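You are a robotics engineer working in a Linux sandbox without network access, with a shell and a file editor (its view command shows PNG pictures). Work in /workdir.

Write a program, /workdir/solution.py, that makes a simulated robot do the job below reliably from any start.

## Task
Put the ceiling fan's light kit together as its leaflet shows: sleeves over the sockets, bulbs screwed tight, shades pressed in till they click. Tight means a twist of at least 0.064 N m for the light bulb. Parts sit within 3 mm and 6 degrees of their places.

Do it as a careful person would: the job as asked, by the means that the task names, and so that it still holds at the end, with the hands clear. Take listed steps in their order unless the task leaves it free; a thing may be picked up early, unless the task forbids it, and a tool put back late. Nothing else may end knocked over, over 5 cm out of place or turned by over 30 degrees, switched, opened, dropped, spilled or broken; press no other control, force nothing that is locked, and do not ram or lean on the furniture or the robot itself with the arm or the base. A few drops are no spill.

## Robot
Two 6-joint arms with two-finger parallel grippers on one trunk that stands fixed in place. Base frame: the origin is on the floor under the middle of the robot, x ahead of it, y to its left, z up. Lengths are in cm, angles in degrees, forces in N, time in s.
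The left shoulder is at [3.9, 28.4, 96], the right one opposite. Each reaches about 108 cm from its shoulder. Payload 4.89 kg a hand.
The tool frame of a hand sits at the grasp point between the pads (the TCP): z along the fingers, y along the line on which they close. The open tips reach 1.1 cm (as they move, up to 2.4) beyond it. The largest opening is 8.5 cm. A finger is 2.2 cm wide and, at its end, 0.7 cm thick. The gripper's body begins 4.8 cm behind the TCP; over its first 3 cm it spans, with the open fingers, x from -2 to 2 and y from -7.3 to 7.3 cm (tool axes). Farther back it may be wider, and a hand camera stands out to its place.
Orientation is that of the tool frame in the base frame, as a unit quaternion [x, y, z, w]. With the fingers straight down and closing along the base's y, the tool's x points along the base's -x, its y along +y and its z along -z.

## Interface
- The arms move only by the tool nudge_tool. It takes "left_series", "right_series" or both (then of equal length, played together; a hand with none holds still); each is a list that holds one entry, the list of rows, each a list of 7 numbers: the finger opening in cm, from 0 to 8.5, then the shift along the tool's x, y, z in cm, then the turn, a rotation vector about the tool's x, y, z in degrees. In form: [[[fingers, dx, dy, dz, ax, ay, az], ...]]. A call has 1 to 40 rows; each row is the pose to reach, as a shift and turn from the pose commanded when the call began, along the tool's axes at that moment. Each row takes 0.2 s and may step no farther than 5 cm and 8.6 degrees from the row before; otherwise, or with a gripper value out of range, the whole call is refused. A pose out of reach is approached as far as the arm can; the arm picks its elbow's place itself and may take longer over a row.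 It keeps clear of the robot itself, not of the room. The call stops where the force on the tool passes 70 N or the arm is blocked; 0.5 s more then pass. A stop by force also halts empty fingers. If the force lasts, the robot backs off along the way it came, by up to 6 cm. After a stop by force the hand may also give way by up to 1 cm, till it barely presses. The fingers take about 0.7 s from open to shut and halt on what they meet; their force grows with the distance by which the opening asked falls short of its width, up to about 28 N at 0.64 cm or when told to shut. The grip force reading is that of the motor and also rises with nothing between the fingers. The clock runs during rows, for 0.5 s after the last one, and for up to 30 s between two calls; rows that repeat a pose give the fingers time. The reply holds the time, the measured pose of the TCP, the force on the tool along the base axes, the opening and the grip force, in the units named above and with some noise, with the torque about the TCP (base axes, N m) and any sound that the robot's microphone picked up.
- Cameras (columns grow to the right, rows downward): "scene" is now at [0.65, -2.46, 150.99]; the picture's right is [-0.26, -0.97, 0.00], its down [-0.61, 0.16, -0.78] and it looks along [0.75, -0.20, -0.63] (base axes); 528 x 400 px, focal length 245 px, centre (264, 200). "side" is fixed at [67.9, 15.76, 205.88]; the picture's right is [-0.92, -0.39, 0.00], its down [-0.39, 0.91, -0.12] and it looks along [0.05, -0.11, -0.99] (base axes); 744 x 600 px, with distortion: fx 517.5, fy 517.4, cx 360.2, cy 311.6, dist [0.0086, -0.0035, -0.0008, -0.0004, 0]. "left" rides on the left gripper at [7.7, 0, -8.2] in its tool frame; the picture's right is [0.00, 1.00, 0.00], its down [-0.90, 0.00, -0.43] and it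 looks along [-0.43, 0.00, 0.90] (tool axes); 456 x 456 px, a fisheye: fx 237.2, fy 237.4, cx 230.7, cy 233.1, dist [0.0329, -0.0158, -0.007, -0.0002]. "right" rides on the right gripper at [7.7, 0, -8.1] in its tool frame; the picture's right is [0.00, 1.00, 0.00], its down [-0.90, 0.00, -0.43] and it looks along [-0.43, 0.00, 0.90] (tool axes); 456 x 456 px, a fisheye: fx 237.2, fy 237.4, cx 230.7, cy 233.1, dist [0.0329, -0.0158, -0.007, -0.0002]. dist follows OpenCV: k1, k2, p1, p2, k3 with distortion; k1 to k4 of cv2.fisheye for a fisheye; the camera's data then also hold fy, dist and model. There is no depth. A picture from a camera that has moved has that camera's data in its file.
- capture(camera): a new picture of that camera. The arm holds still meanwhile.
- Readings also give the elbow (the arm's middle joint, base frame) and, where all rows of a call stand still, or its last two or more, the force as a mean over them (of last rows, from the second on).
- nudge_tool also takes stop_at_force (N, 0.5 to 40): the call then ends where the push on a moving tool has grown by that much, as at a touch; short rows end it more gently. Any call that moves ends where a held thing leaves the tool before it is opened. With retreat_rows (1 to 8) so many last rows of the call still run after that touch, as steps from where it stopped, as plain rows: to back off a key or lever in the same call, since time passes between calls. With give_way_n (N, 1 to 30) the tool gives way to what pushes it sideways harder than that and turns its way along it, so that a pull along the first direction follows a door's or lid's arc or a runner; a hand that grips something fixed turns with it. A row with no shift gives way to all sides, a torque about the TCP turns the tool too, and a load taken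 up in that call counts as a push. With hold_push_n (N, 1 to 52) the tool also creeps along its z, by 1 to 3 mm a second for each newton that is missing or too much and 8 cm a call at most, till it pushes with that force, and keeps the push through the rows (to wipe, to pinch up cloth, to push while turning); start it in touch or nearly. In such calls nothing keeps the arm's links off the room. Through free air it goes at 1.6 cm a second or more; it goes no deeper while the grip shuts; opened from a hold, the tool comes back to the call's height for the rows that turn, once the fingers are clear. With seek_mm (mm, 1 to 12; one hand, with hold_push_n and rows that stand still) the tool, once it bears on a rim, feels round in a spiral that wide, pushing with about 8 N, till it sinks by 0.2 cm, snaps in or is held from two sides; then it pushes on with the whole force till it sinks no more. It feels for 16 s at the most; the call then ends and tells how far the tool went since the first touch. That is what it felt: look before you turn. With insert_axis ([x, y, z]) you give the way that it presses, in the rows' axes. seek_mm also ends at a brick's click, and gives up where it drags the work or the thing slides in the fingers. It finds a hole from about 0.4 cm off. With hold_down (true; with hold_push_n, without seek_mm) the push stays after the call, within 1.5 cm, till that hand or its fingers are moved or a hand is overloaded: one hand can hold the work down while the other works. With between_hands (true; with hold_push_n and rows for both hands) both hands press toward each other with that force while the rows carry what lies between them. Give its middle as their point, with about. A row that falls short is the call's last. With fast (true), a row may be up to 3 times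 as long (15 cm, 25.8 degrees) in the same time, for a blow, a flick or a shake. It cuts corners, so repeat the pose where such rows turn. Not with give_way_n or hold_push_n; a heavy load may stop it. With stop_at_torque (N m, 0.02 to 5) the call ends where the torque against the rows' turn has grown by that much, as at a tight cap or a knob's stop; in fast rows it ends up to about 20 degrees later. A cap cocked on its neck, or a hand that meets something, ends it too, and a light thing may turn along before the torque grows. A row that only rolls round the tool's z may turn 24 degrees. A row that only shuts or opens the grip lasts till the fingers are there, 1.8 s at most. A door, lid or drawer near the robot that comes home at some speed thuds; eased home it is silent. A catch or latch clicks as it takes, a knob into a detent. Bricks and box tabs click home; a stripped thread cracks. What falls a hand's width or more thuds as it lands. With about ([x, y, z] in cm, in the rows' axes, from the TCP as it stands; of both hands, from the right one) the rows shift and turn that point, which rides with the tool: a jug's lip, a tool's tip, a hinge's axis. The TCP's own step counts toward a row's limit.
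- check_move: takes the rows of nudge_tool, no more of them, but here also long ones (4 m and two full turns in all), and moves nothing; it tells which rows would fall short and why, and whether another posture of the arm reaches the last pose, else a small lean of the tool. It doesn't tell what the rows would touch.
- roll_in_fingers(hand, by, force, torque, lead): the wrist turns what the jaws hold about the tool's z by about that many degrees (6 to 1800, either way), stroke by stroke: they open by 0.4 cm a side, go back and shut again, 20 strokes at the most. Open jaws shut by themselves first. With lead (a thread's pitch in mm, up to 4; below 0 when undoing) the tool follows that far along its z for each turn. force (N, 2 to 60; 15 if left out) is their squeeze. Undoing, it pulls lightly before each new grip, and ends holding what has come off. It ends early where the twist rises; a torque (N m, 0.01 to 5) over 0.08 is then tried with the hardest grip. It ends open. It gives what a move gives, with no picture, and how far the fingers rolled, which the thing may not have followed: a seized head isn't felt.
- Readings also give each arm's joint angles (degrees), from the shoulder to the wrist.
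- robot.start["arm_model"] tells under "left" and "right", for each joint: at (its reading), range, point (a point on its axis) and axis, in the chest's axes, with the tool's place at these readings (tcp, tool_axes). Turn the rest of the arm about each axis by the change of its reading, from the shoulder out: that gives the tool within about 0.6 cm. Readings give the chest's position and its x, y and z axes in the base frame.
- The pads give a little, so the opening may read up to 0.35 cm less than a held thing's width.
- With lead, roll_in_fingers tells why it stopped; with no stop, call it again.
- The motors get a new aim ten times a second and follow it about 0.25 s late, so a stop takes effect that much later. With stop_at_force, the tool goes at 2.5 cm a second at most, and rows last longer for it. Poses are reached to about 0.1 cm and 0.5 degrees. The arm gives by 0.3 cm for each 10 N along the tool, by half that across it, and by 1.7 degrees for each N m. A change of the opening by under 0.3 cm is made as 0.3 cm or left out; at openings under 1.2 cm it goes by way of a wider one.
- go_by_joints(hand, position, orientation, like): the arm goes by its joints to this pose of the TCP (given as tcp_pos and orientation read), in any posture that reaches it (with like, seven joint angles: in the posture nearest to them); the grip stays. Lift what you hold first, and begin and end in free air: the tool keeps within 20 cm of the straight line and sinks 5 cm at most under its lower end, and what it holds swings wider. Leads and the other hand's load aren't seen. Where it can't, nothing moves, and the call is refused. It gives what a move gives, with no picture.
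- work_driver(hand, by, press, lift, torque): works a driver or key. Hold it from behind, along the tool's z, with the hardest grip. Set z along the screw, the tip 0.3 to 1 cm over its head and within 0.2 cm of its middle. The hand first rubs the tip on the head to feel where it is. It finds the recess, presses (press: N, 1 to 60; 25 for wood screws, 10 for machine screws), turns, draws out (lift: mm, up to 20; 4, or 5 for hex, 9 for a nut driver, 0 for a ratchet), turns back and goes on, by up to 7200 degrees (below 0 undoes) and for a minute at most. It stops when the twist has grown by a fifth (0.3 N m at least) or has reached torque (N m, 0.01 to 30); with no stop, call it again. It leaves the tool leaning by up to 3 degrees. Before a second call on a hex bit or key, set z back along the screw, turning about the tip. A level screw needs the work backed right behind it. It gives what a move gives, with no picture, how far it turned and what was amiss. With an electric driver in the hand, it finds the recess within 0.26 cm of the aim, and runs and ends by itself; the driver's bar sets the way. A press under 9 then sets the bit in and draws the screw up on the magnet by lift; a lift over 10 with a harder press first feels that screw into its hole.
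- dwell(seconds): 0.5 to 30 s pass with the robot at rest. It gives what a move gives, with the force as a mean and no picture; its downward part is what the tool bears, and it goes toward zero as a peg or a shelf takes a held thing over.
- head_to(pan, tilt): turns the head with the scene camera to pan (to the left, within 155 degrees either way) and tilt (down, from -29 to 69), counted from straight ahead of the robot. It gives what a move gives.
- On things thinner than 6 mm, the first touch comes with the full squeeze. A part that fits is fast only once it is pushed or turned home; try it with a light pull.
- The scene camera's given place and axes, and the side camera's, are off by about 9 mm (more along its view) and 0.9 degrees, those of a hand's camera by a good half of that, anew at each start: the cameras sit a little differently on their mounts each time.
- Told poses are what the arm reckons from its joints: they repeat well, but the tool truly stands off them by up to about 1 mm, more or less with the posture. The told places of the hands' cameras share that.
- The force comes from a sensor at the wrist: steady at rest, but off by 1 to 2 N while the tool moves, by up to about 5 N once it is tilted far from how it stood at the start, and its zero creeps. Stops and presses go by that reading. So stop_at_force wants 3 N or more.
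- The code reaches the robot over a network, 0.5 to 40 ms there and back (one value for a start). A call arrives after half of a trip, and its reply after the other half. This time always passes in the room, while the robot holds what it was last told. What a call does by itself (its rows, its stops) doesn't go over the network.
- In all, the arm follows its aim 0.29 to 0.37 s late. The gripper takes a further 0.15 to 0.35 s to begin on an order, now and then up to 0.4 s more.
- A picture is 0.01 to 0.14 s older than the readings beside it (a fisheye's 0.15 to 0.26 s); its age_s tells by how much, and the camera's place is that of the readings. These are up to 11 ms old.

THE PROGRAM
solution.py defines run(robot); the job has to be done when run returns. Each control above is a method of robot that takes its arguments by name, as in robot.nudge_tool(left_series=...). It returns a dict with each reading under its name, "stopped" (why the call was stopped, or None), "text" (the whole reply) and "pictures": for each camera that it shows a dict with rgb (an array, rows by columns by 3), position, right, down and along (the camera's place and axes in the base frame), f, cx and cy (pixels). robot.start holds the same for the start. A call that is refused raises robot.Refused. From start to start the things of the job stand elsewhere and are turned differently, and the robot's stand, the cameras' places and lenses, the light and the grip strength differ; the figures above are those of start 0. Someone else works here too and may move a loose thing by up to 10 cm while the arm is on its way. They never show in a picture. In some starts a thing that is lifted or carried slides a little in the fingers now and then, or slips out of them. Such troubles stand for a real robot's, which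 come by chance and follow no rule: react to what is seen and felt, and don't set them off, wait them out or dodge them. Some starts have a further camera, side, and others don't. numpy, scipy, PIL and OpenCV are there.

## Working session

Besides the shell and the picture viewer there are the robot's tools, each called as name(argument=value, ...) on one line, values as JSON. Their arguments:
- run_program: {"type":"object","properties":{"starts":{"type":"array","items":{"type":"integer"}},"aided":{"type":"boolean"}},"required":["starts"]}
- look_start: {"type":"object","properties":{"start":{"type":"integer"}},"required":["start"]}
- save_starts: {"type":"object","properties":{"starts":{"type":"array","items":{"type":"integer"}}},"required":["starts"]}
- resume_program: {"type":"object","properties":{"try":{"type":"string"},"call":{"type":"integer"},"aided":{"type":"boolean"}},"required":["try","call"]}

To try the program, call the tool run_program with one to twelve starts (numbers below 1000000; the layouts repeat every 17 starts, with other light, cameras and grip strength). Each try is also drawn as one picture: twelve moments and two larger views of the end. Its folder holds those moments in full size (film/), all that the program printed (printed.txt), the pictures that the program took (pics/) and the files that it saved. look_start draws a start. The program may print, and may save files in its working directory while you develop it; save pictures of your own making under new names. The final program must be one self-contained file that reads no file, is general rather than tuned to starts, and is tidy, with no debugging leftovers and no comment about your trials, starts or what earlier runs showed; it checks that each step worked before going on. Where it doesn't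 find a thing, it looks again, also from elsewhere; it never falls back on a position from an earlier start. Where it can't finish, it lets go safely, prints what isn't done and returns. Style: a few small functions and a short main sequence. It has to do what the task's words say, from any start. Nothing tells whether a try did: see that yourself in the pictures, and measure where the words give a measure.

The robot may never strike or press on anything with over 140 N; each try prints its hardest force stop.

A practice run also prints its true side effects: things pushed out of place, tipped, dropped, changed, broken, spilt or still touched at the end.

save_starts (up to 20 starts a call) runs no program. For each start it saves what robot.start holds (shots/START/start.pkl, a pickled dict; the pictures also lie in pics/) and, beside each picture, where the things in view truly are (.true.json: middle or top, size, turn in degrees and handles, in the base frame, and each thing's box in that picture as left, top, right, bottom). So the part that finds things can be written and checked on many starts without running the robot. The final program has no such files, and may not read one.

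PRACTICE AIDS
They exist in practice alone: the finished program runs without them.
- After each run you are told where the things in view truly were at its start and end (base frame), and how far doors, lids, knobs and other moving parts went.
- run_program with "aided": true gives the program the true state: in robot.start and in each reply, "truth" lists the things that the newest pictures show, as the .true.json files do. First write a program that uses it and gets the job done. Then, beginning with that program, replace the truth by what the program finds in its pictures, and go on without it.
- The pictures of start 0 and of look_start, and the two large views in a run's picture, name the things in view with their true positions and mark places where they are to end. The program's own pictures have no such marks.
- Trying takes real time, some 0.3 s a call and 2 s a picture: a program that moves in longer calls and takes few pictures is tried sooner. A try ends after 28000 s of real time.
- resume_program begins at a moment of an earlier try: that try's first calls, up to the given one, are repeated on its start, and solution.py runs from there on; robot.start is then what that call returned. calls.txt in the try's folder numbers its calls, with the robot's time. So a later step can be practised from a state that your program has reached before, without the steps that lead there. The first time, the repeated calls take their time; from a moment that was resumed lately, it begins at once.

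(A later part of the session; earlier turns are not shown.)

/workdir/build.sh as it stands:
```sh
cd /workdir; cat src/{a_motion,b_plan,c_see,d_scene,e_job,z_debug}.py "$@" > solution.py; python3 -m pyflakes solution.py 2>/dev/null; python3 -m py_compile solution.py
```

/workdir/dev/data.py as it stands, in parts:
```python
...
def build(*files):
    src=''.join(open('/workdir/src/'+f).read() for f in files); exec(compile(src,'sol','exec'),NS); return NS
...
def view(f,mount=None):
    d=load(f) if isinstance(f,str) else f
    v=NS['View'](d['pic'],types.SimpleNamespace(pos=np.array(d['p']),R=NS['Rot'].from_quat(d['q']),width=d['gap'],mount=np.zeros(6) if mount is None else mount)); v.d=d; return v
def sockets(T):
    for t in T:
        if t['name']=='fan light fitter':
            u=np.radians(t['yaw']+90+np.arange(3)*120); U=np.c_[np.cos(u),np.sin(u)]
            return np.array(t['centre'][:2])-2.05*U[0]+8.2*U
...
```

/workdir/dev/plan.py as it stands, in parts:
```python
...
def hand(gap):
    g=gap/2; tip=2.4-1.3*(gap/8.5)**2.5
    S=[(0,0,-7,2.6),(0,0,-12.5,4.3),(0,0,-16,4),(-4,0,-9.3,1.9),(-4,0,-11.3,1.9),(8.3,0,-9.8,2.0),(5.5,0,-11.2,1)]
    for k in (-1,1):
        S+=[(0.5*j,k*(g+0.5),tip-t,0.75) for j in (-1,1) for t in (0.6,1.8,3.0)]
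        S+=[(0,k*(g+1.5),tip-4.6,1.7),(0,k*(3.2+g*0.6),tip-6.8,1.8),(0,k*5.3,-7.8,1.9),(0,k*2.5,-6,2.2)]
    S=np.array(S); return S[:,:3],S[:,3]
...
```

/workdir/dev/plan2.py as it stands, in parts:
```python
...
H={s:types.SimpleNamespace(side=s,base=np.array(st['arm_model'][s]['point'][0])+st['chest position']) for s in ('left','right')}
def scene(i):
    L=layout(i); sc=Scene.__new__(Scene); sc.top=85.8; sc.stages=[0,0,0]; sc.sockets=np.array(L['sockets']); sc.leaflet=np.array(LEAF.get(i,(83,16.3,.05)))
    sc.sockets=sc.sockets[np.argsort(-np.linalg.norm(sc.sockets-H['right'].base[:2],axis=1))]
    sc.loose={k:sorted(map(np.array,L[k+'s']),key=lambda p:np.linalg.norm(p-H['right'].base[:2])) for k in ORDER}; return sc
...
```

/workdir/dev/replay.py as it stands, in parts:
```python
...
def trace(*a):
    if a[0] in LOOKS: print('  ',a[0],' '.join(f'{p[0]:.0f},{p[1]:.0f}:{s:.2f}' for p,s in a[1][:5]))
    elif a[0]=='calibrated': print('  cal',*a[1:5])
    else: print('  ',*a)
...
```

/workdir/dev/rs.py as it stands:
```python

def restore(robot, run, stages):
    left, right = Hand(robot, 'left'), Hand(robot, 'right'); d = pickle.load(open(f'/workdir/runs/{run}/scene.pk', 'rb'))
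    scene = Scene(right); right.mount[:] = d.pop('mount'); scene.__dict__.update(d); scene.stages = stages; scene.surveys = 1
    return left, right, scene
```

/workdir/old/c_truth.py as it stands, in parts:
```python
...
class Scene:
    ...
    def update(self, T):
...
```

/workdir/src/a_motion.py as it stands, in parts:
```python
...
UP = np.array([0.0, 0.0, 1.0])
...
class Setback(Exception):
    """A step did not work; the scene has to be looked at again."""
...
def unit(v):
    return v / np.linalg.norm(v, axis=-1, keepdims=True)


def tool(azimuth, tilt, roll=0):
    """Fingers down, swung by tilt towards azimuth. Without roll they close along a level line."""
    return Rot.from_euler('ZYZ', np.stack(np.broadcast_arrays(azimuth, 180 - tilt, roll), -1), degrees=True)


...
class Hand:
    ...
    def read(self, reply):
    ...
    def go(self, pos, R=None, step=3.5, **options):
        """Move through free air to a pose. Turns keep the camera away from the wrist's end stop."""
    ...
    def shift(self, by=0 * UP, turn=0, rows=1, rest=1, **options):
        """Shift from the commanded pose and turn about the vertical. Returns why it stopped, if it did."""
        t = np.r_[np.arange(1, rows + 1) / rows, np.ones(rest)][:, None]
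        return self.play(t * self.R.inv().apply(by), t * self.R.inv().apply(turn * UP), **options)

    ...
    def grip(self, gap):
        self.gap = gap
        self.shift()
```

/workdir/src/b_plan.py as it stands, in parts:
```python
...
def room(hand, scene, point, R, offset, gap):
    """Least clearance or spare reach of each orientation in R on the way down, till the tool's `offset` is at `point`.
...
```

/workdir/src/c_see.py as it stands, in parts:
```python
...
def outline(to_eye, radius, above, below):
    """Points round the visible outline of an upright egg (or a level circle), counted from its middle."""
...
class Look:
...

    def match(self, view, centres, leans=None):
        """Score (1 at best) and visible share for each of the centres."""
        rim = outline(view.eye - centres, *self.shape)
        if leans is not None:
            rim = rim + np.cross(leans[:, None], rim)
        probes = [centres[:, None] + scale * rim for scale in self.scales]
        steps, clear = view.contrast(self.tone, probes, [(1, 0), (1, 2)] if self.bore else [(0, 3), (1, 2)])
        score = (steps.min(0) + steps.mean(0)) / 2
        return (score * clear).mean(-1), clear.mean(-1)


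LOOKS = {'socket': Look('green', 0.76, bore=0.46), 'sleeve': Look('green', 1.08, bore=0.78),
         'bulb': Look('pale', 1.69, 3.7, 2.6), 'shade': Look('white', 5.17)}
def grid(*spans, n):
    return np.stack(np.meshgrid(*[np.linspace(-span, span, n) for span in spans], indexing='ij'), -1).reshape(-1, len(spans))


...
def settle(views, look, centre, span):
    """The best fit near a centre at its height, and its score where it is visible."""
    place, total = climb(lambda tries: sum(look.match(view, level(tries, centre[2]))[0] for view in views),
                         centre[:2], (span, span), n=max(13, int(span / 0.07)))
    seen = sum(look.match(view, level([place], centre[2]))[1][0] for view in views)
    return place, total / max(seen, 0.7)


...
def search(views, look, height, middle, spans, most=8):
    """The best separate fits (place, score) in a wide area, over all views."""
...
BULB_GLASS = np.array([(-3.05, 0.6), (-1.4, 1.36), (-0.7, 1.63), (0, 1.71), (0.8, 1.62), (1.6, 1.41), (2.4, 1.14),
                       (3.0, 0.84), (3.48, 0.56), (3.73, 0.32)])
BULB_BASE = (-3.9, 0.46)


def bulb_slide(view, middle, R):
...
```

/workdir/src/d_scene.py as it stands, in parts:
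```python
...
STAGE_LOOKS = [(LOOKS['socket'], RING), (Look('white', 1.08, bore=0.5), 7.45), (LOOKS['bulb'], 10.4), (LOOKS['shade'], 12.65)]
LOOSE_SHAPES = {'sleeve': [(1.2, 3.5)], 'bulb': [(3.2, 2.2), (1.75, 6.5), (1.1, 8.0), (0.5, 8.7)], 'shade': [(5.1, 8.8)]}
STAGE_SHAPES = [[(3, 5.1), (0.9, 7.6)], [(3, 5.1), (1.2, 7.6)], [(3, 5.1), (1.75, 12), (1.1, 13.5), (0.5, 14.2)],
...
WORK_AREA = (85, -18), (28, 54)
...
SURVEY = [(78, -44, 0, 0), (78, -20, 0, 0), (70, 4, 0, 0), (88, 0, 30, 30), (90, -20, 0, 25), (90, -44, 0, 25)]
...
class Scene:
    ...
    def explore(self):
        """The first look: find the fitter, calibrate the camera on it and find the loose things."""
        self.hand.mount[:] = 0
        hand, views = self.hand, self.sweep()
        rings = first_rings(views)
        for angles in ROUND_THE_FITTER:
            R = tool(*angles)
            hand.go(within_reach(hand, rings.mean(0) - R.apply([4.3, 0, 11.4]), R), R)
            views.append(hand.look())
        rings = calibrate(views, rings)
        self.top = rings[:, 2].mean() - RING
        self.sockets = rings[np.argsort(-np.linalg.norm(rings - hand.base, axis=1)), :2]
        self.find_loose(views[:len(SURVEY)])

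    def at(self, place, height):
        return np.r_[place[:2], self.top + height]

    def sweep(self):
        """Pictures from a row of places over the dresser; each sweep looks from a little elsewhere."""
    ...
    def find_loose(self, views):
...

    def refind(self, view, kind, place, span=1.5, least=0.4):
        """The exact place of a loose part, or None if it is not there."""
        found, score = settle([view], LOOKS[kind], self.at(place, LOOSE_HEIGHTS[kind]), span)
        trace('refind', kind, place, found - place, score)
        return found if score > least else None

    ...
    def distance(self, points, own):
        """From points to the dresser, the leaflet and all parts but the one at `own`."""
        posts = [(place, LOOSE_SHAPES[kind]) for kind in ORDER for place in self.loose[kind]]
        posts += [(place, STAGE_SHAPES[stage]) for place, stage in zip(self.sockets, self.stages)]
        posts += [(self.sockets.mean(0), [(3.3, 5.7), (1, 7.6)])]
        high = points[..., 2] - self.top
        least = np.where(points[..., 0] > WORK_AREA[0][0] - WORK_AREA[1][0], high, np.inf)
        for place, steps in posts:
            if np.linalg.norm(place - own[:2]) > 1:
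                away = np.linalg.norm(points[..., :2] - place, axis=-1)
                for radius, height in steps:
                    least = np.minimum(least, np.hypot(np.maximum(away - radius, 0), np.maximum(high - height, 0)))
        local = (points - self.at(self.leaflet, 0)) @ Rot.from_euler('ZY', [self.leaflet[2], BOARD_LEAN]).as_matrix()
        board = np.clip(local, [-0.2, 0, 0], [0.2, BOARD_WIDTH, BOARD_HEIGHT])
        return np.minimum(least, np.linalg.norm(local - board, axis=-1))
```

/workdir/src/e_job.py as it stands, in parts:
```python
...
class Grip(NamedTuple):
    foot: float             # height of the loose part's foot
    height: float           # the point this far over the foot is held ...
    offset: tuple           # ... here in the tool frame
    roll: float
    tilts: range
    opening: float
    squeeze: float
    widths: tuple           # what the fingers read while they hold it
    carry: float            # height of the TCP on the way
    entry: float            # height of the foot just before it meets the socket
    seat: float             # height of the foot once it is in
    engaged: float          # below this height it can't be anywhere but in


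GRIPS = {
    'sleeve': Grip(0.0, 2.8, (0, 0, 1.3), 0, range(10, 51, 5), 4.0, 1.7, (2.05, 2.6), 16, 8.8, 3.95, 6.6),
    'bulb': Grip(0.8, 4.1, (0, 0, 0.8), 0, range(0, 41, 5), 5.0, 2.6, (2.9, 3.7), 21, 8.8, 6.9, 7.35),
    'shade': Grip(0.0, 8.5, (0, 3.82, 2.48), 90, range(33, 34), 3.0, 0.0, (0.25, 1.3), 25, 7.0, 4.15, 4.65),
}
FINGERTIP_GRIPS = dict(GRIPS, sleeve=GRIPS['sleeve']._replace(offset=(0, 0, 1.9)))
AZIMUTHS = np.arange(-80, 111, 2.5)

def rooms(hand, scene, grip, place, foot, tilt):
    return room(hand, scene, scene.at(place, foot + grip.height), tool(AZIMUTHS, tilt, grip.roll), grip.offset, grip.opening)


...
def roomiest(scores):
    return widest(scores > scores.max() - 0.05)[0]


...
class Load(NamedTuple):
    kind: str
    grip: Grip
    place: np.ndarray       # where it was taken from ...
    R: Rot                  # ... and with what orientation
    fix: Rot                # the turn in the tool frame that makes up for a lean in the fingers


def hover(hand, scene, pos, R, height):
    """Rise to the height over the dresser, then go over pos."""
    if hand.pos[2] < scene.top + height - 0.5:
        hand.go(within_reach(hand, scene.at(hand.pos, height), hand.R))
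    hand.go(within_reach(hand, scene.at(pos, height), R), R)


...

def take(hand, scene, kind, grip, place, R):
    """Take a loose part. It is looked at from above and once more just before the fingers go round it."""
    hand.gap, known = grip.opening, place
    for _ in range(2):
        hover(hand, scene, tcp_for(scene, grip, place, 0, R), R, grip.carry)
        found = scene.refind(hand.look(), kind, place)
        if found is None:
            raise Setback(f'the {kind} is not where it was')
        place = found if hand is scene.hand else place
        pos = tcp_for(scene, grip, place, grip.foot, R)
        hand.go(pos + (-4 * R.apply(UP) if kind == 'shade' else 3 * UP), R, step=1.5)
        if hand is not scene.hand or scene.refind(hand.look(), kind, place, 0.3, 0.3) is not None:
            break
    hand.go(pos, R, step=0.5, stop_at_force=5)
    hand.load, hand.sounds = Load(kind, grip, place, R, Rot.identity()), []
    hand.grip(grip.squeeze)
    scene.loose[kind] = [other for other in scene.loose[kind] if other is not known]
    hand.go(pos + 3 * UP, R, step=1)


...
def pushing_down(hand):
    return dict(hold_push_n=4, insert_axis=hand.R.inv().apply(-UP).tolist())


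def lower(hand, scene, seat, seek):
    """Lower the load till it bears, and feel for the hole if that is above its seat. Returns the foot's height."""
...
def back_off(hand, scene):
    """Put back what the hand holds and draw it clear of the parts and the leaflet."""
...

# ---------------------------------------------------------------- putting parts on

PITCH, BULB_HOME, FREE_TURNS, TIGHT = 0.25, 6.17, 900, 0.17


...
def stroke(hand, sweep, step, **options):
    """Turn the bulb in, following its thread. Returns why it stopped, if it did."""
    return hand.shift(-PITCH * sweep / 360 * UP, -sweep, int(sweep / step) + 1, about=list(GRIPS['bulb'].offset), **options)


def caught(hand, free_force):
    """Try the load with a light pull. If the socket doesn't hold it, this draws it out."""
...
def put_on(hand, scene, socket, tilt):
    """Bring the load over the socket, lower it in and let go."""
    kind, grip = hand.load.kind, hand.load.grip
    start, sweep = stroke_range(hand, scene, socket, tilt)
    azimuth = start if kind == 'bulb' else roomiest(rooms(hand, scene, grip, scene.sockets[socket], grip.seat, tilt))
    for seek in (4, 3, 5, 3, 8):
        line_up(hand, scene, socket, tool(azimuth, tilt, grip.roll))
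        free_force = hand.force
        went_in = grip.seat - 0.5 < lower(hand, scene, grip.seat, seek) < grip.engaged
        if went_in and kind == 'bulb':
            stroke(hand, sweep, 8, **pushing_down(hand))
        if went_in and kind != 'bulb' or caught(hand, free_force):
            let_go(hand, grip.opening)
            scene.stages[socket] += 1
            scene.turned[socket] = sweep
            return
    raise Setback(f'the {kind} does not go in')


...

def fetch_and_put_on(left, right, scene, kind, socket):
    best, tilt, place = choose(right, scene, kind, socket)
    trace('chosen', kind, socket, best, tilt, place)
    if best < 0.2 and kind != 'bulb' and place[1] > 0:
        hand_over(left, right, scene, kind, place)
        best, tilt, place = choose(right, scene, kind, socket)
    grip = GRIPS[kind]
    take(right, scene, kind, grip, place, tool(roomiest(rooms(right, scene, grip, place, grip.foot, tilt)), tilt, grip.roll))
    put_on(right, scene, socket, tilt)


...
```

resume_program(try="040_start64", call=308)

```text
start 64: the program ran to its end; ended at 680 s after 27 calls; force stops 0; side effects: none; picture: runs/042_start64/film.png
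truly, at the start (base frame, cm): fan light fitter middle [91.8, -16.1, 89.6], turned -115.0 degrees; socket sleeve middle [69.7, 15.2, 87.5], turned 14.0 degrees; socket sleeve middle [79.0, 12.3, 87.5], turned -19.0 degrees; socket sleeve middle [96.6, 4.7, 87.5], turned 7.0 degrees; light bulb middle [70.4, 2.9, 90.5], turned 9.0 degrees; bell shade middle [72.2, -37.2, 90.2], turned 4.0 degrees; light bulb middle [76.8, 3.9, 90.5], turned 9.0 degrees; bell shade middle [88.9, -38.2, 90.2], turned -6.0 degrees; light bulb middle [83.2, 4.9, 90.5], turned 9.0 degrees; bell shade middle [78.6, -51.9, 90.2], turned -20.0 degrees; light kit leaflet middle [88.5, 37.5, 99.1], turned -93.0 degrees; bulb holder middle [76.8, 3.9, 86.9], turned -81.0 degrees; hall chest first left drawer middle [79.9, 39.0, 72.1], slid to 0.0 (shut 0.0, open 30.0)
truly, at the end (base frame, cm): fan light fitter middle [92.7, -16.7, 89.6], turned -113.0 degrees; socket sleeve middle [98.4, -19.1, 91.5], turned 98.0 degrees; socket sleeve middle [89.8, -7.9, 91.5], turned -69.0 degrees; socket sleeve middle [96.6, 4.7, 87.5], turned 7.0 degrees; light bulb middle [70.5, 3.2, 90.5], turned 13.0 degrees; bell shade middle [72.2, -37.2, 90.2], turned 4.0 degrees; light bulb middle [76.9, 4.1, 90.5], turned 9.0 degrees; bell shade middle [88.9, -38.2, 90.2], turned -6.0 degrees; light bulb middle [83.3, 5.0, 90.5], turned 9.0 degrees; bell shade middle [78.6, -51.9, 90.2], turned -20.0 degrees; bulb holder middle [76.9, 4.1, 86.9], turned -81.0 degrees; hall chest first centre drawer middle [79.9, -3.0, 72.1], slid to 0.0 (shut 0.0, open 30.0)
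truly, parts that move: hall chest first left drawer slides from 0 (shut) to 300 (open) mm: 0 at the start, 0 to 0 on the way, 0 at the end; hall chest first centre drawer slides from 0 (shut) to 300 (open) mm: 0 at the start, 0 to 0 on the way, 0 at the end; hall chest second centre drawer slides from 0 (shut) to 300 (open) mm: 0 at the start, 0 to 0 on the way, 0 at the end; hall chest first right drawer slides from 0 (shut) to 300 (open) mm: 0 at the start, 0 to 0 on the way, 0 at the end
[0.01, 0.02, 0.03, 0.03, 0.03, 0.02, 0.02, 0.03, 0.03, 0.02, 0.02, 0.02, 0.0, 0.02, 0.02, 0.03, 0.02, 0.02, 0.01, 0.01, 0.02, 0.0, 0.02, -0.0] [] 2.55
```

```bash
cd /workdir && grep -m1 -B2 TIGHT runs/040_start63/log.txt | cut -c1-140
```

```text
174 t379 r screw_bulb/grip/shift [87.49 -16.80 96.98] zyz [-133  179  152] F [-0.4 -0.1  0.3] tw 0.02 w 3.44 
175 t380 r screw_bulb/creep/shift [87.49 -16.80 96.98] zyz [-133  179  152] F [-0.5 -0.5  0. ] tw -0.25 w 3.44 
>> TIGHT 1079.12 0.27
```

resume_program(try="040_start63", call=175)

```text
start 63: the program ran to its end; ended at 408 s after 27 calls; force stops 0; side effects: none; picture: runs/043_start63/film.png
truly, at the start (base frame, cm): fan light fitter middle [81.3, -18.0, 89.6], turned -78.0 degrees; socket sleeve middle [69.6, 13.3, 87.5], turned 0.0 degrees; socket sleeve middle [74.5, 15.9, 87.5], turned 12.0 degrees; socket sleeve middle [92.6, 13.2, 87.5], turned -38.0 degrees; light bulb middle [73.6, 3.4, 90.5], turned -12.0 degrees; bell shade middle [74.9, -36.8, 90.2], turned 2.0 degrees; light bulb middle [80.0, 2.1, 90.5], turned -12.0 degrees; bell shade middle [92.9, -37.3, 90.2], turned -9.0 degrees; light bulb middle [86.4, 0.8, 90.5], turned -12.0 degrees; bell shade middle [85.1, -55.0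, 90.2], turned -24.0 degrees; bulb holder middle [80.0, 2.1, 86.9], turned -102.0 degrees
truly, at the end (base frame, cm): fan light fitter middle [81.5, -15.1, 89.6], turned -107.0 degrees; socket sleeve middle [87.4, -16.9, 91.5], turned -37.0 degrees; socket sleeve middle [77.7, -6.6, 91.5], turned -35.0 degrees; socket sleeve middle [73.6, -20.2, 91.5], turned -142.0 degrees; light bulb middle [87.4, -16.9, 96.0], turned 45.0 degrees; bell shade middle [74.9, -36.8, 90.2], turned 2.0 degrees; light bulb middle [80.0, 2.1, 90.5], turned -12.0 degrees; bell shade middle [92.9, -37.3, 90.2], turned -9.0 degrees; light bulb middle [86.4, 0.8, 90.5], turned -12.0 degrees; bell shade middle [85.1, -55.0, 90.2], turned -24.0 degrees; bulb holder middle [80.0, 2.1, 86.9], turned -102.0 degrees; hall chest first centre drawer middle [79.9, -3.0, 72.1], slid to 0.0 (shut 0.0, open 30.0); hall chest first right drawer middle [79.9, -45.0, 72.1], slid to 0.0 (shut 0.0, open 30.0)
truly, parts that move: hall chest first right drawer slides from 0 (shut) to 300 (open) mm: 0 at the start, 0 to 0 on the way, 0 at the end; hall chest first centre drawer slides from 0 (shut) to 300 (open) mm: 0 at the start, 0 to 0 on the way, 0 at the end; hall chest first left drawer slides from 0 (shut) to 300 (open) mm: 0 at the start, 0 to 0 on the way, 0 at the end; hall chest second centre drawer slides from 0 (shut) to 300 (open) mm: 0 at the start, 0 to 0 on the way, 0 at the end; hall chest second left drawer slides from 0 (shut) to 300 (open) mm: 0 at the start, 0 to 0 on the way, 0 at the end
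[-0.46, -0.44, -0.52, -0.5, -0.48, -0.47, -0.53, -0.46, -0.5, -0.44, -0.47, -0.43, -0.43, -0.39, -0.45, -0.44, -0.49, -0.47, -0.44, -0.31, -0.39, -0.52, -0.51, -0.51] [] 3.44
```

```bash
cd /workdir && grep -c check_hold src/*.py; bash build.sh && tail -3 solution.py | cut -c1-120 && python3 dev/dry.py 0 3 11 | grep -v "^bulb" | cut -c1-120; grep -h -v -E "tight with|together" runs/036_start*/printed.txt | sed 's/[0-9]//g' | cut -c1-90 | sort | uniq -c | sort -rn | head
```

```text
src/a_motion.py:0
src/b_plan.py:0
src/c_see.py:0
src/d_scene.py:0
src/e_job.py:0
src/z_debug.py:0
    return View(r['pictures'][self.side], self)
Hand.play, Hand.look, Hand.read = _play2, _look2, _read2
import warnings; warnings.filterwarnings('ignore', message='Gimbal')
0 740s cpu 7 1.3@10 1.3@10 -3.0@45 ('hand over', np.float64(-1.619110483301399), np.float64(35.0), array([94.8,  8.8]), 
3 686s cpu 4 1.3@10 1.3@15 1.3@35 1.3@15 [20:75,110] 1.3@0 [0:75,120] 1.3@10 [0:75,120] 1.3@33 p20 1.3@33 p20 1.3@33 p20
11 692s cpu 4 1.3@20 1.3@15 1.0@30 1.3@25 [30:68,100] 1.3@0 [0:75,120] 1.3@15 [0:75,120] 1.3@33 p20 1.3@33 p20 1.3@33 p2
     12 bulb : the right hand did not get there: 
      6 clearing the hand: the right hand did not get there: stopped in row  (right hand): the for
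      6 clearing the hand: the right hand did not get there: 
      5 bulb : the right hand did not get there: stopped in row  (right hand): the force on the to
      3 sleeve : the socket does not look as it should
      2 bulb : the socket does not look as it should
      1 sleeve : the sleeve is not where it was
      1 shade : the shade is not where it was
      1 bulb : the right hand did not get there: stopped in row  (right hand): the held thing left
      1 Not done: bulb , shade , shade , shade 
```

```bash
cd /workdir && grep -l "held thing left" runs/0[34]*/printed.txt; grep -H "left the tool" runs/03[26]*/log.txt runs/040*/log.txt | grep -v "click_shade\|let_go\|press" | cut -c1-170; awk '/^[0-9]+ /{n=$1} n>=312 && n<=320' runs/036_start48/log.txt | cut -c1-170
```

```text
runs/036_start48/printed.txt
runs/040_start64/printed.txt
runs/036_start48/log.txt:319 t712 r back_off/set_down/go [86.85 4.89 98.61] zyz [ 31 164   1] F [-0.4  0.3  0.7] tw 0.01 w 2.55  the held thing left the tool; the command
runs/040_start64/log.txt:74 t165 r line_up/hover/go [94.12 3.42 101.83] zyz [ 29 150   1] F [-0.1 -1.6 -1.7] tw 0.01 w 1.6  the held thing left the tool; the commanded po
312 t697 r put_on/thread_takes/shift [76.07 -20.27 97.61] zyz [-44 165   0] F [1.6 1.5 0.8] tw 0.03 w 3.43 
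313 t698 r put_on/thread_takes/shift [76.07 -20.27 97.61] zyz [-44 165   0] F [1.9 1.8 1.1] tw 0.04 w 3.43 
314 t700 r put_on/thread_takes/shift [76.07 -20.27 97.61] zyz [-44 165   0] F [ 1.8  2.  -1. ] tw 0.04 w 3.43 
315 t701 r line_up/hover/go [76.08 -20.29 106.99] zyz [-46 165  -1] F [  0.6   0.5 -12.6] tw 0.00 w 3.41 
316 t706 r line_up/hover/go [76.22 -20.26 106.74] zyz [ 75 166   0] F [ -0.5  -0.7 -13.7] tw 0.02 w 3.41 
317 picture 317_put_on_line_up
>> fitter (2, 2, 1) 2 [0.01 0.52 -0.17] [0.00 0.01] 0.03
318 t710 r set_down/hover/go [84.38 3.40 107.05] zyz [ 31 165   1] F [ -1.   -1.3 -11.6] tw 0.01 w 3.41 
319 t712 r back_off/set_down/go [86.85 4.89 98.61] zyz [ 31 164   1] F [-0.4  0.3  0.7] tw 0.01 w 2.55  the held thing left the tool; the commanded pose is now the measur
320 t713 r set_down/hover/go [84.74 3.69 106.79] zyz [ 31 164   1] F [-0.8  0.   0.3] tw 0.02 w 2.55 
```

```bash
cd /workdir && cat dev/plan2.py | head -24 | cut -c1-260; cat > dev/fall.py <<'EOF'
import sys,time; sys.path.insert(0,'dev')
from plan2 import *
import plan2
globals().update(build('a_motion.py','b_plan.py','c_see.py','d_scene.py','e_job.py')); plan2.Scene=Scene
rng=np.random.default_rng(0); hand=H['right']
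for kind,swing,height,off,gap in (('sleeve',90,1.35,1.8,3.6),('bulb',73,1.75,1.5,4.8)):
    res=[]
    for k in range(68):
        sc=scene(k%17); own=sc.loose[kind].pop(rng.integers(3))
        if kind=='bulb': sc.loose['sleeve']=[]; sc.stages=[1,1,1]
        while True:
            p=own+rng.uniform(0,1)**2*(sc.sockets[rng.integers(3)]-own)+rng.normal(0,3,2); th=rng.uniform(-180,180)
            if sc.distance(sc.at(p,1.2)[None]+[0,0,2],np.zeros(2))[0]>2.4 and 67<p[0]<101 and (kind!='bulb' or np.linalg.norm(p-own)>5): break
        picks=[]
        for top in ([th,th+180] if kind=='sleeve' else [th]):
            for pv in range(0,56,5):
                for az,t,up in ((top+180,pv,pv-swing),(top,-pv,swing-pv)):
                    az=(az+180)%360-180
                    if abs(az)<150: picks.append((room(hand,sc,sc.at(p,height),tool([az],t),(0,0,off),gap)[0],up))
        spots=[own] if kind=='bulb' else [np.array([x,y]) for x in (68,73,78,83) for y in (-28,-8,-3,2,12) if sc.distance(sc.at([x,y],4)[None],np.zeros(2))[0]>3.9]
        h=4.9 if kind=='bulb' else 2.2
        put={up:max([room(hand,sc,sc.at(s,h),tool(np.arange(-130,131,10),up),(0,0,off),gap).max() for s in spots] or [-9]) for up in {u for s,u in picks if s>0}}
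        best=max([(min(s,put[u]),u) for s,u in picks if s>0] or [(-9,0)]); res.append((best[0],best[1],max(s for s,u in picks),p[0]))
    res=np.array(res); print(kind,'ok',(res[:,0]>0.2).mean().round(2),'pickable',(res[:,2]>0.2).mean().round(2),'ups',np.unique(res[res[:,0]>0.2,1],return_counts=True)); print('  x of unpickable',np.sort(res[res[:,2]<=0.2,3]).round())
EOF
time python3 dev/fall.py
```

```text
import sys,time; sys.path.insert(0,'dev')
from data import *
from lay import layout
globals().update(build('a_motion.py','b_plan.py','c_see.py','d_scene.py'))
LEAF={0:(75.24,17.6,.01),1:(83.3,17.06,.073),2:(84.06,16.47,.04),3:(85.6,16.67,0),4:(82.43,16.07,.094),5:(83.64,16.07,.11),6:(82.53,16.7,.02),7:(84.07,16.76,-.03),8:(77.17,16,0),9:(71.5,18.3,-.12),10:(76.46,18.3,-.08),11:(83.8,16.2,.017),12:(83,16.7,.07)}
st=load('shots/0/start.pkl')
H={s:types.SimpleNamespace(side=s,base=np.array(st['arm_model'][s]['point'][0])+st['chest position']) for s in ('left','right')}
def scene(i):
    L=layout(i); sc=Scene.__new__(Scene); sc.top=85.8; sc.stages=[0,0,0]; sc.sockets=np.array(L['sockets']); sc.leaflet=np.array(LEAF.get(i,(83,16.3,.05)))
    sc.sockets=sc.sockets[np.argsort(-np.linalg.norm(sc.sockets-H['right'].base[:2],axis=1))]
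    sc.loose={k:sorted(map(np.array,L[k+'s']),key=lambda p:np.linalg.norm(p-H['right'].base[:2])) for k in ORDER}; return sc
if __name__=='__main__':
  AZ=np.arange(-80,111,2.5)
  for i in range(17):
    sc=scene(i); out=[]
    while sc.loose['sleeve']:
        p=sc.loose['sleeve'][0]; best={}
        for s in H:
            r=np.array([room(H[s],sc,sc.at(p,2.8),tool(AZ,t),[0,0,1.3],4.0) for t in np.arange(0,56,2.5)]); k=np.unravel_index((r-0.01*np.arange(len(r))[:,None]).argmax(),r.shape)
            best[s]=f'{s[0]} {r[k]:.1f} az{AZ[k[1]]:.0f} t{k[0]*2.5:.0f}'
            if s=='left': continue
            if r[k]>1.0: best.pop('left')
        out.append(f'{p.round()} '+' '.join(best.values())); sc.loose['sleeve'].pop(0)
    print(i,' | '.join(out))
sleeve ok 0.74 pickable 0.76 ups (array([-70., -65., -60., -40.,  35.,  45.,  50.,  55.,  65.,  70.,  75.,  80.,  85.]), array([ 5, 12,  3,  1,  1,  1,  2,  1,  2,  2,  3, 16,  1]))
  x of unpickable [ 83.  85.  89.  89.  89.  89.  91.  91.  93.  95.  96.  96. 100. 100. 100. 101.]
bulb ok 0.6 pickable 0.69 ups (array([-73., -63., -58., -53., -48., -43., -38., -23.,  33.,  38.,  43.,  53.,  58.,  63.,  68.,  73.]), array([ 5, 10,  2,  7,  1,  2,  1,  1,  1,  1,  2,  1,  3,  2,  1,  1]))
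  x of unpickable [74. 78. 79. 80. 80. 82. 83. 84. 84. 86. 86. 87. 88. 88. 89. 89. 90. 92. 93. 94. 96.]
real	0m51.976s
user	0m52.072s
sys	0m0.080s
```

```bash
cd /workdir && cp -r src old/src_044 && cat > dev/ed.py <<'EOF'
def edit(p,*pairs):
    s=open(p).read()
    for a,b in pairs:
        assert s.count(a)==1,(s.count(a),a)
        s=s.replace(a,b)
    open(p,'w').write(s)
EOF
python3 - <<'EOF'
import sys; sys.path.insert(0,'dev')
from ed import edit
edit('src/c_see.py',
('''    def match(self, view, centres, leans=None):
        """Score (1 at best) and visible share for each of the centres."""
        rim = outline(view.eye - centres, *self.shape)
''','''    def rim(self, to_eye):
        return outline(to_eye, *self.shape)

    def match(self, view, centres, leans=None):
        """Score (1 at best) and visible share for each of the centres."""
        rim = self.rim(view.eye - centres)
'''),
('''LOOKS = {''','''class SideLook(Look):
    """The edge of a round part that lies on its side, from its profile (place along the axis, radius)."""

    def __init__(self, profile, heading, slope):
        super().__init__('white', 1.5)
        self.profile, self.axis = np.vstack([profile, profile * [1, -1]]), tool(heading, 90 + slope).apply(UP)

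    def rim(self, to_eye):
        return self.profile[:, :1] * self.axis + self.profile[:, 1:] * unit(np.cross(self.axis, to_eye))[:, None]


LOOKS = {'''),
('''BULB_BASE = (-3.9, 0.46)
''','''BULB_BASE = (-3.9, 0.46)
SLEEVE_WALL = np.array([(-1.95, 0.3), (-1.85, 0.8), (-1.5, 1.2), (-0.5, 1.2), (0.5, 1.2), (1.5, 1.2), (1.85, 0.8), (1.95, 0.3)])
'''))
edit('src/d_scene.py',
('''LOOSE_SHAPES = {'sleeve': [(1.2, 3.5)], 'bulb': [(3.2, 2.2), (1.75, 6.5),''','''FALLEN = {'sleeve': (SLEEVE_WALL, 1.3, 0), 'bulb': (BULB_GLASS, 1.7, 17)}     # profile, height and slope on their sides
LOOSE_SHAPES = {'sleeve': [(1.2, 3.5)], 'bulb': [(1.75, 6.5),'''),
('''        self.find_loose(views[:len(SURVEY)])
''','''        self.find_loose(views[:len(SURVEY)])
        self.holes = list(self.loose['bulb'])
'''),
('''    def refind(self''','''    def find_fallen(self, kind):
        """The place of a part that lies on its side, and the heading from its foot to its top."""
        views, (profile, height, slope), fits = self.sweep(), FALLEN[kind], []
        for heading in range(0, 360, 15):
            found = search(views, SideLook(profile, heading, slope), self.top + height, *WORK_AREA)
            fits += [(score, heading, place) for place, score in found if self.distance(self.at(place, height), np.zeros(2)) > 0.5]
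        _, rough, near = max(fits, key=lambda fit: fit[0])
        trace('fallen', [(s, h, p) for s, h, p in sorted(fits, key=lambda fit: -fit[0]) if np.linalg.norm(p - near) > 3][:2], max(f[0] for f in fits), rough, near)
        fits = [(*settle(views, SideLook(profile, heading, slope), self.at(near, height), 0.5), heading)
                for heading in range(rough - 12, rough + 13, 2)]
        place, score, heading = max(fits, key=lambda fit: fit[1])
        trace('fallen', place, heading, score)
        if score < 0.35:
            raise Setback(f'no loose {kind} is to be seen')
        return place, heading

    def refind(self'''),
('''        posts += [(self.sockets.mean(0), [(3.3, 5.7), (1, 7.6)])]
''','''        posts += [(self.sockets.mean(0), [(3.3, 5.7), (1, 7.6)])] + [(hole, [(3.2, 2.2)]) for hole in self.holes]
'''))
edit('src/e_job.py',
("21, 8.8, 6.9, 7.35),","21, 8.8, 6.9, 0),"),
('''AZIMUTHS = ''','''SIDE_GRIPS = {'sleeve': GRIPS['sleeve']._replace(height=1.75, offset=(0, 0, 1.7), tilts=range(35, 71, 5), carry=28),
              'bulb': GRIPS['bulb']._replace(offset=(0, 0, 1.3), tilts=range(25, 71, 5), carry=28)}
AZIMUTHS = '''),
('''def take(hand, scene, kind, grip, place, R):''','''def grasp(hand, pos, R, load):
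    hand.go(pos, R, step=0.5, stop_at_force=5)
    hand.load, hand.sounds = load, []
    hand.grip(load.grip.squeeze)
    hand.go(pos + 3 * UP, R, step=1)


def take(hand, scene, kind, grip, place, R):'''),
('''    hand.go(pos, R, step=0.5, stop_at_force=5)
    hand.load, hand.sounds = Load(kind, grip, place, R, Rot.identity()), []
    hand.grip(grip.squeeze)
    scene.loose[kind] = [other for other in scene.loose[kind] if other is not known]
    hand.go(pos + 3 * UP, R, step=1)
''','''    grasp(hand, pos, R, Load(kind, grip, place, R))
    scene.loose[kind] = [other for other in scene.loose[kind] if other is not known]
'''),
('''    place: np.ndarray       # where it was taken from ...
    R: Rot                  # ... and with what orientation
    fix: Rot                # the turn in the tool frame that makes up for a lean in the fingers
''','''    place: np.ndarray               # where it can be set down ...
    R: Rot                          # ... and with what orientation
    fix: Rot = Rot.identity()       # the turn in the tool frame that makes up for a lean in the fingers
'''),
('''

# ---------------------------------------------------------------- putting parts on
''','''

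def stand_up(hand, scene, kind):
    """Take a fallen part by its sides, swing it upright and set it down, a bulb in its holder."""
    (place, heading), (_, height, slope), grip, plans = scene.find_fallen(kind), FALLEN[kind], SIDE_GRIPS[kind], []
    free = [spot for spot in WORK_AREA[0] + grid(8, 20, n=5) + (-8, 8) if scene.distance(scene.at(spot, 4), np.zeros(2)) > 3]
    for tilt, side in product(grip.tilts, (1, -1)):
        at_spots = [(rooms(hand, scene, grip, spot, grip.foot, side * tilt), spot) for spot in (scene.holes if kind == 'bulb' else free)]
        scores, spot = max(at_spots, key=lambda pair: pair[0].max())
        load = Load(kind, grip, spot, tool(roomiest(scores), side * tilt))
        for top in [heading] if kind == 'bulb' else [heading, heading + 180]:
            R = tool([top + 90 - 90 * side], side * (tilt + slope - 90))
            plans.append((min(scores.max(), room(hand, scene, scene.at(place, height), R, grip.offset, grip.opening)[0]), R[0], load))
    best, R, load = max(plans, key=lambda plan: plan[0])
    trace('stand up', best, R.as_euler('ZYZ', degrees=True), load.place, load.R.as_euler('ZYZ', degrees=True))
    if best < 0:
        raise Setback(f'the fallen {kind} is out of reach')
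    pos, hand.gap = scene.at(place, height) - R.apply(grip.offset), grip.opening
    for rise in (grip.carry, 15):
        hover(hand, scene, pos, R, rise)
    grasp(hand, pos, R, load)
    back_off(hand, scene)


# ---------------------------------------------------------------- putting parts on
'''),
('''        went_in = grip.seat - 0.5 < lower(hand, scene, grip.seat, seek) < grip.engaged
        if went_in and kind == 'bulb':
            stroke(hand, sweep, 8, **pushing_down(hand))
        if went_in and kind != 'bulb' or caught(hand, free_force):
''','''        foot = lower(hand, scene, grip.seat, seek)
        if kind == 'bulb' and foot > grip.seat - 0.5:
            stroke(hand, sweep, 8, **pushing_down(hand))
        if grip.seat - 0.5 < foot < grip.engaged or caught(hand, free_force):
'''),
("# below this height it can't be anywhere but in","# below this height it can't be anywhere but in (0: only a pull tells)"),
('''def fetch_and_put_on(left, right, scene, kind, socket):
''','''def fetch_and_put_on(left, right, scene, kind, socket):
    if not scene.loose[kind] and kind in FALLEN:
        stand_up(right, scene, kind)
'''))
edit('dev/plan2.py',("sc.stages=[0,0,0];","sc.stages=[0,0,0]; sc.holes=list(map(np.array,L['bulbs']));"))
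edit('dev/rs.py',("scene.surveys = 1","scene.surveys = 1; scene.holes = list(scene.loose['bulb'])"))
EOF
cat > dev/t22.py <<'EOF'
_line_up, _n = line_up, {}
def line_up(hand, scene, socket, R):
    """Practice only: open the fingers part of the way to the socket, once for the chosen parts."""
    kind = hand.load.kind; _n[kind] = _n.get(kind, 0) + 1
    if (kind, _n[kind]) in DROPS:
        hover(hand, scene, hand.pos, hand.R, hand.load.grip.carry)
        way = (scene.at(scene.sockets[socket], 0) - hand.pos) * (1 - UP)
        hand.shift(unit(way) * DROPS[kind, _n[kind]], rows=4)
        gap, hand.gap, hand.load = hand.gap, hand.width + 0.5, None
        hand.shift(unit(way) * 2.5, rows=5, rest=6); hand.grip(gap)
        raise Setback('practice drop')
    _line_up(hand, scene, socket, R)
DROPS = {('sleeve', 1): 8, ('sleeve', 3): 2, ('bulb', 2): 5}
EOF
bash build.sh dev/t22.py; python3 dev/dry.py 0 7 | grep -v "^bulb" | cut -c1-200
```

```text
0 740s cpu 7 1.3@10 1.3@10 -3.0@45 ('hand over', np.float64(-1.619110483301399), np.float64(35.0), array([94.8,  8.8]), np.float64(1.2999999999999998)) 1.3@0 [0:75,120] 1.3@0 [0:75,120] 1.3@5 [0:75,12
7 689s cpu 4 1.3@15 1.3@10 0.7@20 1.3@15 [20:70,102] 1.3@10 [0:75,120] 1.3@25 [0:75,120] 1.3@33 p20 1.3@33 p20 1.3@33 p20 {}
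```

run_program(starts=[1,6], aided=true)

```text
start 1: the program ran to its end; ended at 1230 s after 592 calls; force stops 0; side effects: none; picture: runs/044_start1/film.png
truly, at the start (base frame, cm): fan light fitter middle [84.1, -13.6, 89.6], turned -102.0 degrees; socket sleeve middle [69.7, 12.2, 87.5], turned -14.0 degrees; socket sleeve middle [82.3, 12.7, 87.5], turned 2.0 degrees; socket sleeve middle [92.2, 12.8, 87.5], turned -8.0 degrees; light bulb middle [75.5, 4.6, 90.5], turned -5.0 degrees; bell shade middle [73.1, -37.7, 90.2], turned 11.0 degrees; light bulb middle [82.0, 4.0, 90.5], turned -5.0 degrees; bell shade middle [88.4, -35.6, 90.2], turned 12.0 degrees; light bulb middle [88.5, 3.5, 90.5], turned -5.0 degrees; bell shade middle [80.3, -51.0, 90.2], turned 4.0 degrees; bulb holder middle [82.0, 4.0, 86.9], turned -95.0 degrees
truly, at the end (base frame, cm): fan light fitter middle [84.2, -13.7, 89.6], turned -100.0 degrees; socket sleeve middle [79.4, -5.6, 91.5], turned -42.0 degrees; socket sleeve middle [90.3, -14.8, 91.5], turned -5.0 degrees; socket sleeve middle [76.9, -19.6, 91.5], turned -5.0 degrees; light bulb middle [90.3, -14.7, 96.0], turned 57.0 degrees; bell shade middle [73.1, -37.7, 90.2], turned 11.0 degrees; light bulb middle [78.7, 2.6, 89.6], turned 1.0 degrees; bell shade middle [88.4, -35.6, 90.2], turned 12.0 degrees; light bulb middle [88.6, 3.0, 90.5], turned 0.0 degrees; bell shade middle [80.3, -51.0, 90.2], turned 4.0 degrees
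truly, parts that move: hall chest first right drawer slides from 0 (shut) to 300 (open) mm: 0 at the start, 0 to 0 on the way, 0 at the end; hall chest first centre drawer slides from 0 (shut) to 300 (open) mm: 0 at the start, 0 to 0 on the way, 0 at the end; hall chest first left drawer slides from 0 (shut) to 300 (open) mm: 0 at the start, 0 to 0 on the way, 0 at the end; hall chest second centre drawer slides from 0 (shut) to 300 (open) mm: 0 at the start, 0 to 0 on the way, 0 at the end; hall chest second left drawer slides from 0 (shut) to 300 (open) mm: 0 at the start, 0 to 0 on the way, 0 at the end; hall chest second right drawer slides from 0 (shut) to 300 (open) mm: 0 at the start, 0 to 0 on the way, 0 at the end
sleeve 1: practice drop
sleeve 1: the sleeve is not where it was
sleeve 2: practice drop
bulb 1: tight with 0.45 N m
bulb 2: practice drop
bulb 2: the right hand did not get there: stopped in row 6 (right hand): the force on the tool changed by as much as was asked; the commanded pose now lies on the row's line, as far along as the tool got
bulb 2: the right hand did not get there: stopped in row 7 (right hand): the force on the tool changed by as much as was asked; the commanded pose now lies on the row's line, as far along as the tool got
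bulb 2: the right hand did not get there: stopped in row 6 (right hand): the force on the tool changed by as much as was asked; the commanded pose now lies on the row's line, as far along as the tool got
bulb 2: the right hand did not get there: stopped in row 6 (right hand): the force on the tool changed by as much as was asked; the commanded pose now lies on the row's line, as far along as the tool got
bulb 2: the bulb does not go in
Not done: bulb 2, bulb 3, shade 1, shade 2, shade 3

start 6: the program ran to its end; ended at 654 s after 277 calls; force stops 0; side effects: none; picture: runs/044_start6/film.png
truly, at the start (base frame, cm): fan light fitter middle [83.8, -19.4, 89.6], turned -91.0 degrees; socket sleeve middle [80.8, 8.6, 87.5], turned -18.0 degrees; socket sleeve middle [78.2, 16.4, 87.5], turned 17.0 degrees; socket sleeve middle [76.0, 5.5, 87.5], turned 11.0 degrees; light bulb middle [73.6, -1.8, 90.5], turned 0.0 degrees; bell shade middle [74.3, -37.1, 90.2], turned -6.0 degrees; light bulb middle [80.1, -1.7, 90.5], turned 0.0 degrees; bell shade middle [97.3, -38.9, 90.2], turned 6.0 degrees; light bulb middle [86.6, -1.7, 90.5], turned 0.0 degrees; bell shade middle [89.6, -55.0, 90.2], turned 20.0 degrees; bulb holder middle [80.1, -1.7, 86.9], turned -90.0 degrees
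truly, at the end (base frame, cm): fan light fitter middle [83.8, -19.4, 89.6], turned -91.0 degrees; socket sleeve middle [90.0, -19.5, 91.5], turned -37.0 degrees; socket sleeve middle [77.8, -12.2, 91.5], turned 1.0 degrees; socket sleeve middle [80.3, -2.1, 95.1], turned 5.0 degrees; light bulb middle [73.6, -1.8, 90.5], turned 0.0 degrees; bell shade middle [74.3, -37.1, 90.2], turned -6.0 degrees; light bulb middle [80.1, -1.7, 90.5], turned 0.0 degrees; bell shade middle [97.3, -38.9, 90.2], turned 6.0 degrees; light bulb middle [86.6, -1.7, 90.5], turned 0.0 degrees; bell shade middle [89.6, -55.0, 90.2], turned 20.0 degrees
truly, parts that move: hall chest first right drawer slides from 0 (shut) to 300 (open) mm: 0 at the start, 0 to 0 on the way, 0 at the end; hall chest first centre drawer slides from 0 (shut) to 300 (open) mm: 0 at the start, 0 to 0 on the way, 0 at the end; hall chest first left drawer slides from 0 (shut) to 300 (open) mm: 0 at the start, 0 to 0 on the way, 0 at the end; hall chest second centre drawer slides from 0 (shut) to 300 (open) mm: 0 at the start, 0 to 0 on the way, 0 at the end; hall chest second left drawer slides from 0 (shut) to 300 (open) mm: 0 at the start, 0 to 0 on the way, 0 at the end
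sleeve 1: practice drop
sleeve 2: practice drop
sleeve 3: the fallen sleeve is out of reach
sleeve 3: the fallen sleeve is out of reach
sleeve 3: the fallen sleeve is out of reach
sleeve 3: the fallen sleeve is out of reach
sleeve 3: the fallen sleeve is out of reach
sleeve 3: the fallen sleeve is out of reach
Not done: sleeve 3, bulb 1, bulb 2, bulb 3, shade 1, shade 2, shade 3
```

```bash
cd /workdir; grep -E "^>> (fallen|stand up|chosen|refind|lowered|slide|sleeve|bulb )" runs/044_start1/log.txt | cut -c1-170 | sed -n 1,70p | grep -vE "^>> (sleeve \(\)|refind sleeve)" ; echo; grep -E "^>> (fallen|stand up)" runs/044_start6/log.txt | head -4 | cut -c1-220
```

```text
>> bulb (([81.75 4.25], 0.58), ([75.50 4.75], 0.57), ([88.25 3.50], 0.55), ([84.25 -53.50], 0.25), ([93.00 -36.75], 0.23), ([77.25 -54.25], 0.21), ([82.25 13.00], 0.20), 
>> sleeve (([82.25 12.75], 0.56), ([69.50 12.25], 0.51), ([92.00 13.00], 0.41), ([62.50 32.00], 0.15), ([62.25 30.00], 0.11), ([65.00 -47.75], 0.08), ([60.25 32.25], 0.07
>> chosen sleeve 0 1.30 10 [69.56 12.34]
>> bulb (([81.75 4.25], 0.60), ([75.50 4.75], 0.59), ([88.50 3.50], 0.56), ([96.00 16.50], 0.27), ([84.75 -53.00], 0.24), ([92.75 -37.75], 0.24), ([77.50 -54.75], 0.23), 
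>> sleeve (([82.25 12.75], 0.59), ([92.00 13.00], 0.36), ([61.75 28.75], 0.09), ([61.75 26.75], 0.07), ([59.75 32.25], 0.07), ([61.75 33.00], 0.07), ([80.50 14.00], 0.06)
>> chosen sleeve 0 1.30 15 [82.20 12.80]
>> bulb (([75.50 4.75], 0.58), ([82.00 4.25], 0.57), ([88.50 3.75], 0.53), ([96.50 15.75], 0.29), ([93.00 -35.75], 0.26), ([92.00 13.00], 0.24), ([84.50 -52.75], 0.21), (
>> sleeve (([75.75 20.50], 0.43), ([92.00 12.75], 0.30), ([62.75 30.00], 0.12), ([60.75 24.00], 0.11), ([60.75 29.75], 0.10), ([60.75 26.50], 0.09), ([62.75 25.50], 0.08)
>> chosen sleeve 0 1.30 15 [75.83 20.51]
>> lowered 4.01 3.95 stopped in row 2 (right hand): it sank and bears again, or is held from two sides; the commanded pose is now the measured one
>> chosen sleeve 1 0.64 40 [92.07 12.88]
>> bulb (([81.75 4.25], 0.63), ([75.50 4.75], 0.59), ([88.25 3.75], 0.55), ([96.00 16.75], 0.27), ([84.75 -53.00], 0.25), ([77.50 -54.75], 0.23), ([93.00 -36.00], 0.22), 
>> sleeve (([59.50 33.00], 0.07), ([61.75 1.00], 0.07), ([61.50 28.75], 0.07), ([61.75 3.00], 0.06), ([61.75 26.75], 0.06), ([61.75 33.25], 0.06), ([61.75 -3.25], 0.05), 
>> fallen ((0.53, 165, [79.25 12.25]), (0.53, 345, [79.25 12.25])) 0.61 45 [72.50 12.00]
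>> fallen [72.60 11.99] 41 0.76
>> stand up 0.49 [41.00 130.00 0.00] [69.00 -30.00] [-91.25 140.00 -180.00]
>> lowered -0.34 0.00 stopped in row 17 (right hand): the force on the tool changed by as much as was asked; the commanded pose now lies on the row's line, as far along a
>> chosen sleeve 1 1.30 10 [69.00 -30.00]
>> lowered 4.00 3.95 stopped in row 2 (right hand): it sank and bears again, or is held from two sides; the commanded pose is now the measured one
>> fallen ((0.34, 15, [100.00 18.50]), (0.34, 195, [100.00 18.50])) 0.49 165 [79.25 12.25]
>> fallen [79.24 12.18] 167 0.56
>> stand up 0.74 [-13.00 145.00 -180.00] [69.00 -30.00] [-17.50 125.00 0.00]
>> lowered 0.16 0.00 stopped in row 15 (right hand): the force on the tool changed by as much as was asked; the commanded pose now lies on the row's line, as far along as
>> chosen sleeve 2 1.30 10 [69.00 -30.00]
>> lowered 4.01 3.95 stopped in row 2 (right hand): it sank and bears again, or is held from two sides; the commanded pose is now the measured one
>> chosen bulb 0 1.30 5 [75.41 4.76]
>> refind bulb [75.41 4.76] [-0.05 -0.03] 0.82
>> refind bulb [75.36 4.74] [0.02 -0.00] 0.75
>> slide [0.00 0.00 0.00] [-0.00 -0.00 0.00]
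>> lowered 6.98 6.90 stopped in row 2 (right hand): it sank and bears again, or is held from two sides; the commanded pose is now the measured one
>> chosen bulb 1 1.30 5 [81.85 4.20]
>> refind bulb [81.85 4.20] [0.01 -0.01] 0.80
>> refind bulb [81.87 4.19] [0.02 0.03] 0.75
>> bulb (([88.25 3.75], 0.55), ([78.50 4.75], 0.36), ([93.00 -36.25], 0.26), ([96.00 16.50], 0.26), ([79.50 -5.50], 0.24), ([83.50 -54.75], 0.23), ([77.50 -54.75], 0.23),
>> chosen bulb 1 1.30 0 [78.56 4.64]
>> refind bulb [78.56 4.64] [-0.78 1.14] 0.44
>> refind bulb [77.78 5.78] [0.28 -0.10] 0.27
>> refind bulb [77.78 5.78] [0.18 -0.07] 0.41
>> refind bulb [77.96 5.71] [0.09 0.16] 0.26
>> bulb (([88.50 3.50], 0.57), ([78.50 4.00], 0.42), ([96.50 15.75], 0.28), ([93.00 -35.75], 0.22), ([77.00 -19.50], 0.22), ([84.50 -53.00], 0.21), ([79.25 -5.25], 0.21),
>> chosen bulb 1 1.30 0 [78.53 4.05]
>> refind bulb [78.53 4.05] [-0.69 0.93] 0.44
>> refind bulb [77.83 4.97] [0.24 0.31] 0.25
>> refind bulb [77.83 4.97] [0.13 0.11] 0.44
>> refind bulb [77.96 5.08] [0.21 -0.18] 0.24
>> bulb (([88.50 3.50], 0.61), ([78.75 3.25], 0.37), ([93.00 -37.00], 0.25), ([84.75 -52.50], 0.24), ([77.50 -54.50], 0.22), ([79.50 -5.50], 0.21), ([77.00 -19.25], 0.20)
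>> chosen bulb 1 1.30 0 [78.71 3.19]
>> refind bulb [78.71 3.19] [-0.51 1.04] 0.43
>> refind bulb [78.20 4.23] [0.04 0.05] 0.20
>> refind bulb [78.20 4.23] [-0.04 0.12] 0.45

>> fallen ((0.24, 0, [89.25 17.25]), (0.24, 180, [89.25 17.25])) 0.34 15 [99.50 17.75]
>> fallen [99.38 17.61] 11 0.39
>> stand up -8.18 [11.00 140.00 0.00] [69.00 -30.00] [-75.00 130.00 -180.00]
>> fallen ((0.25, 0, [88.00 17.25]), (0.25, 180, [88.00 17.25])) 0.33 15 [99.50 17.50]
```

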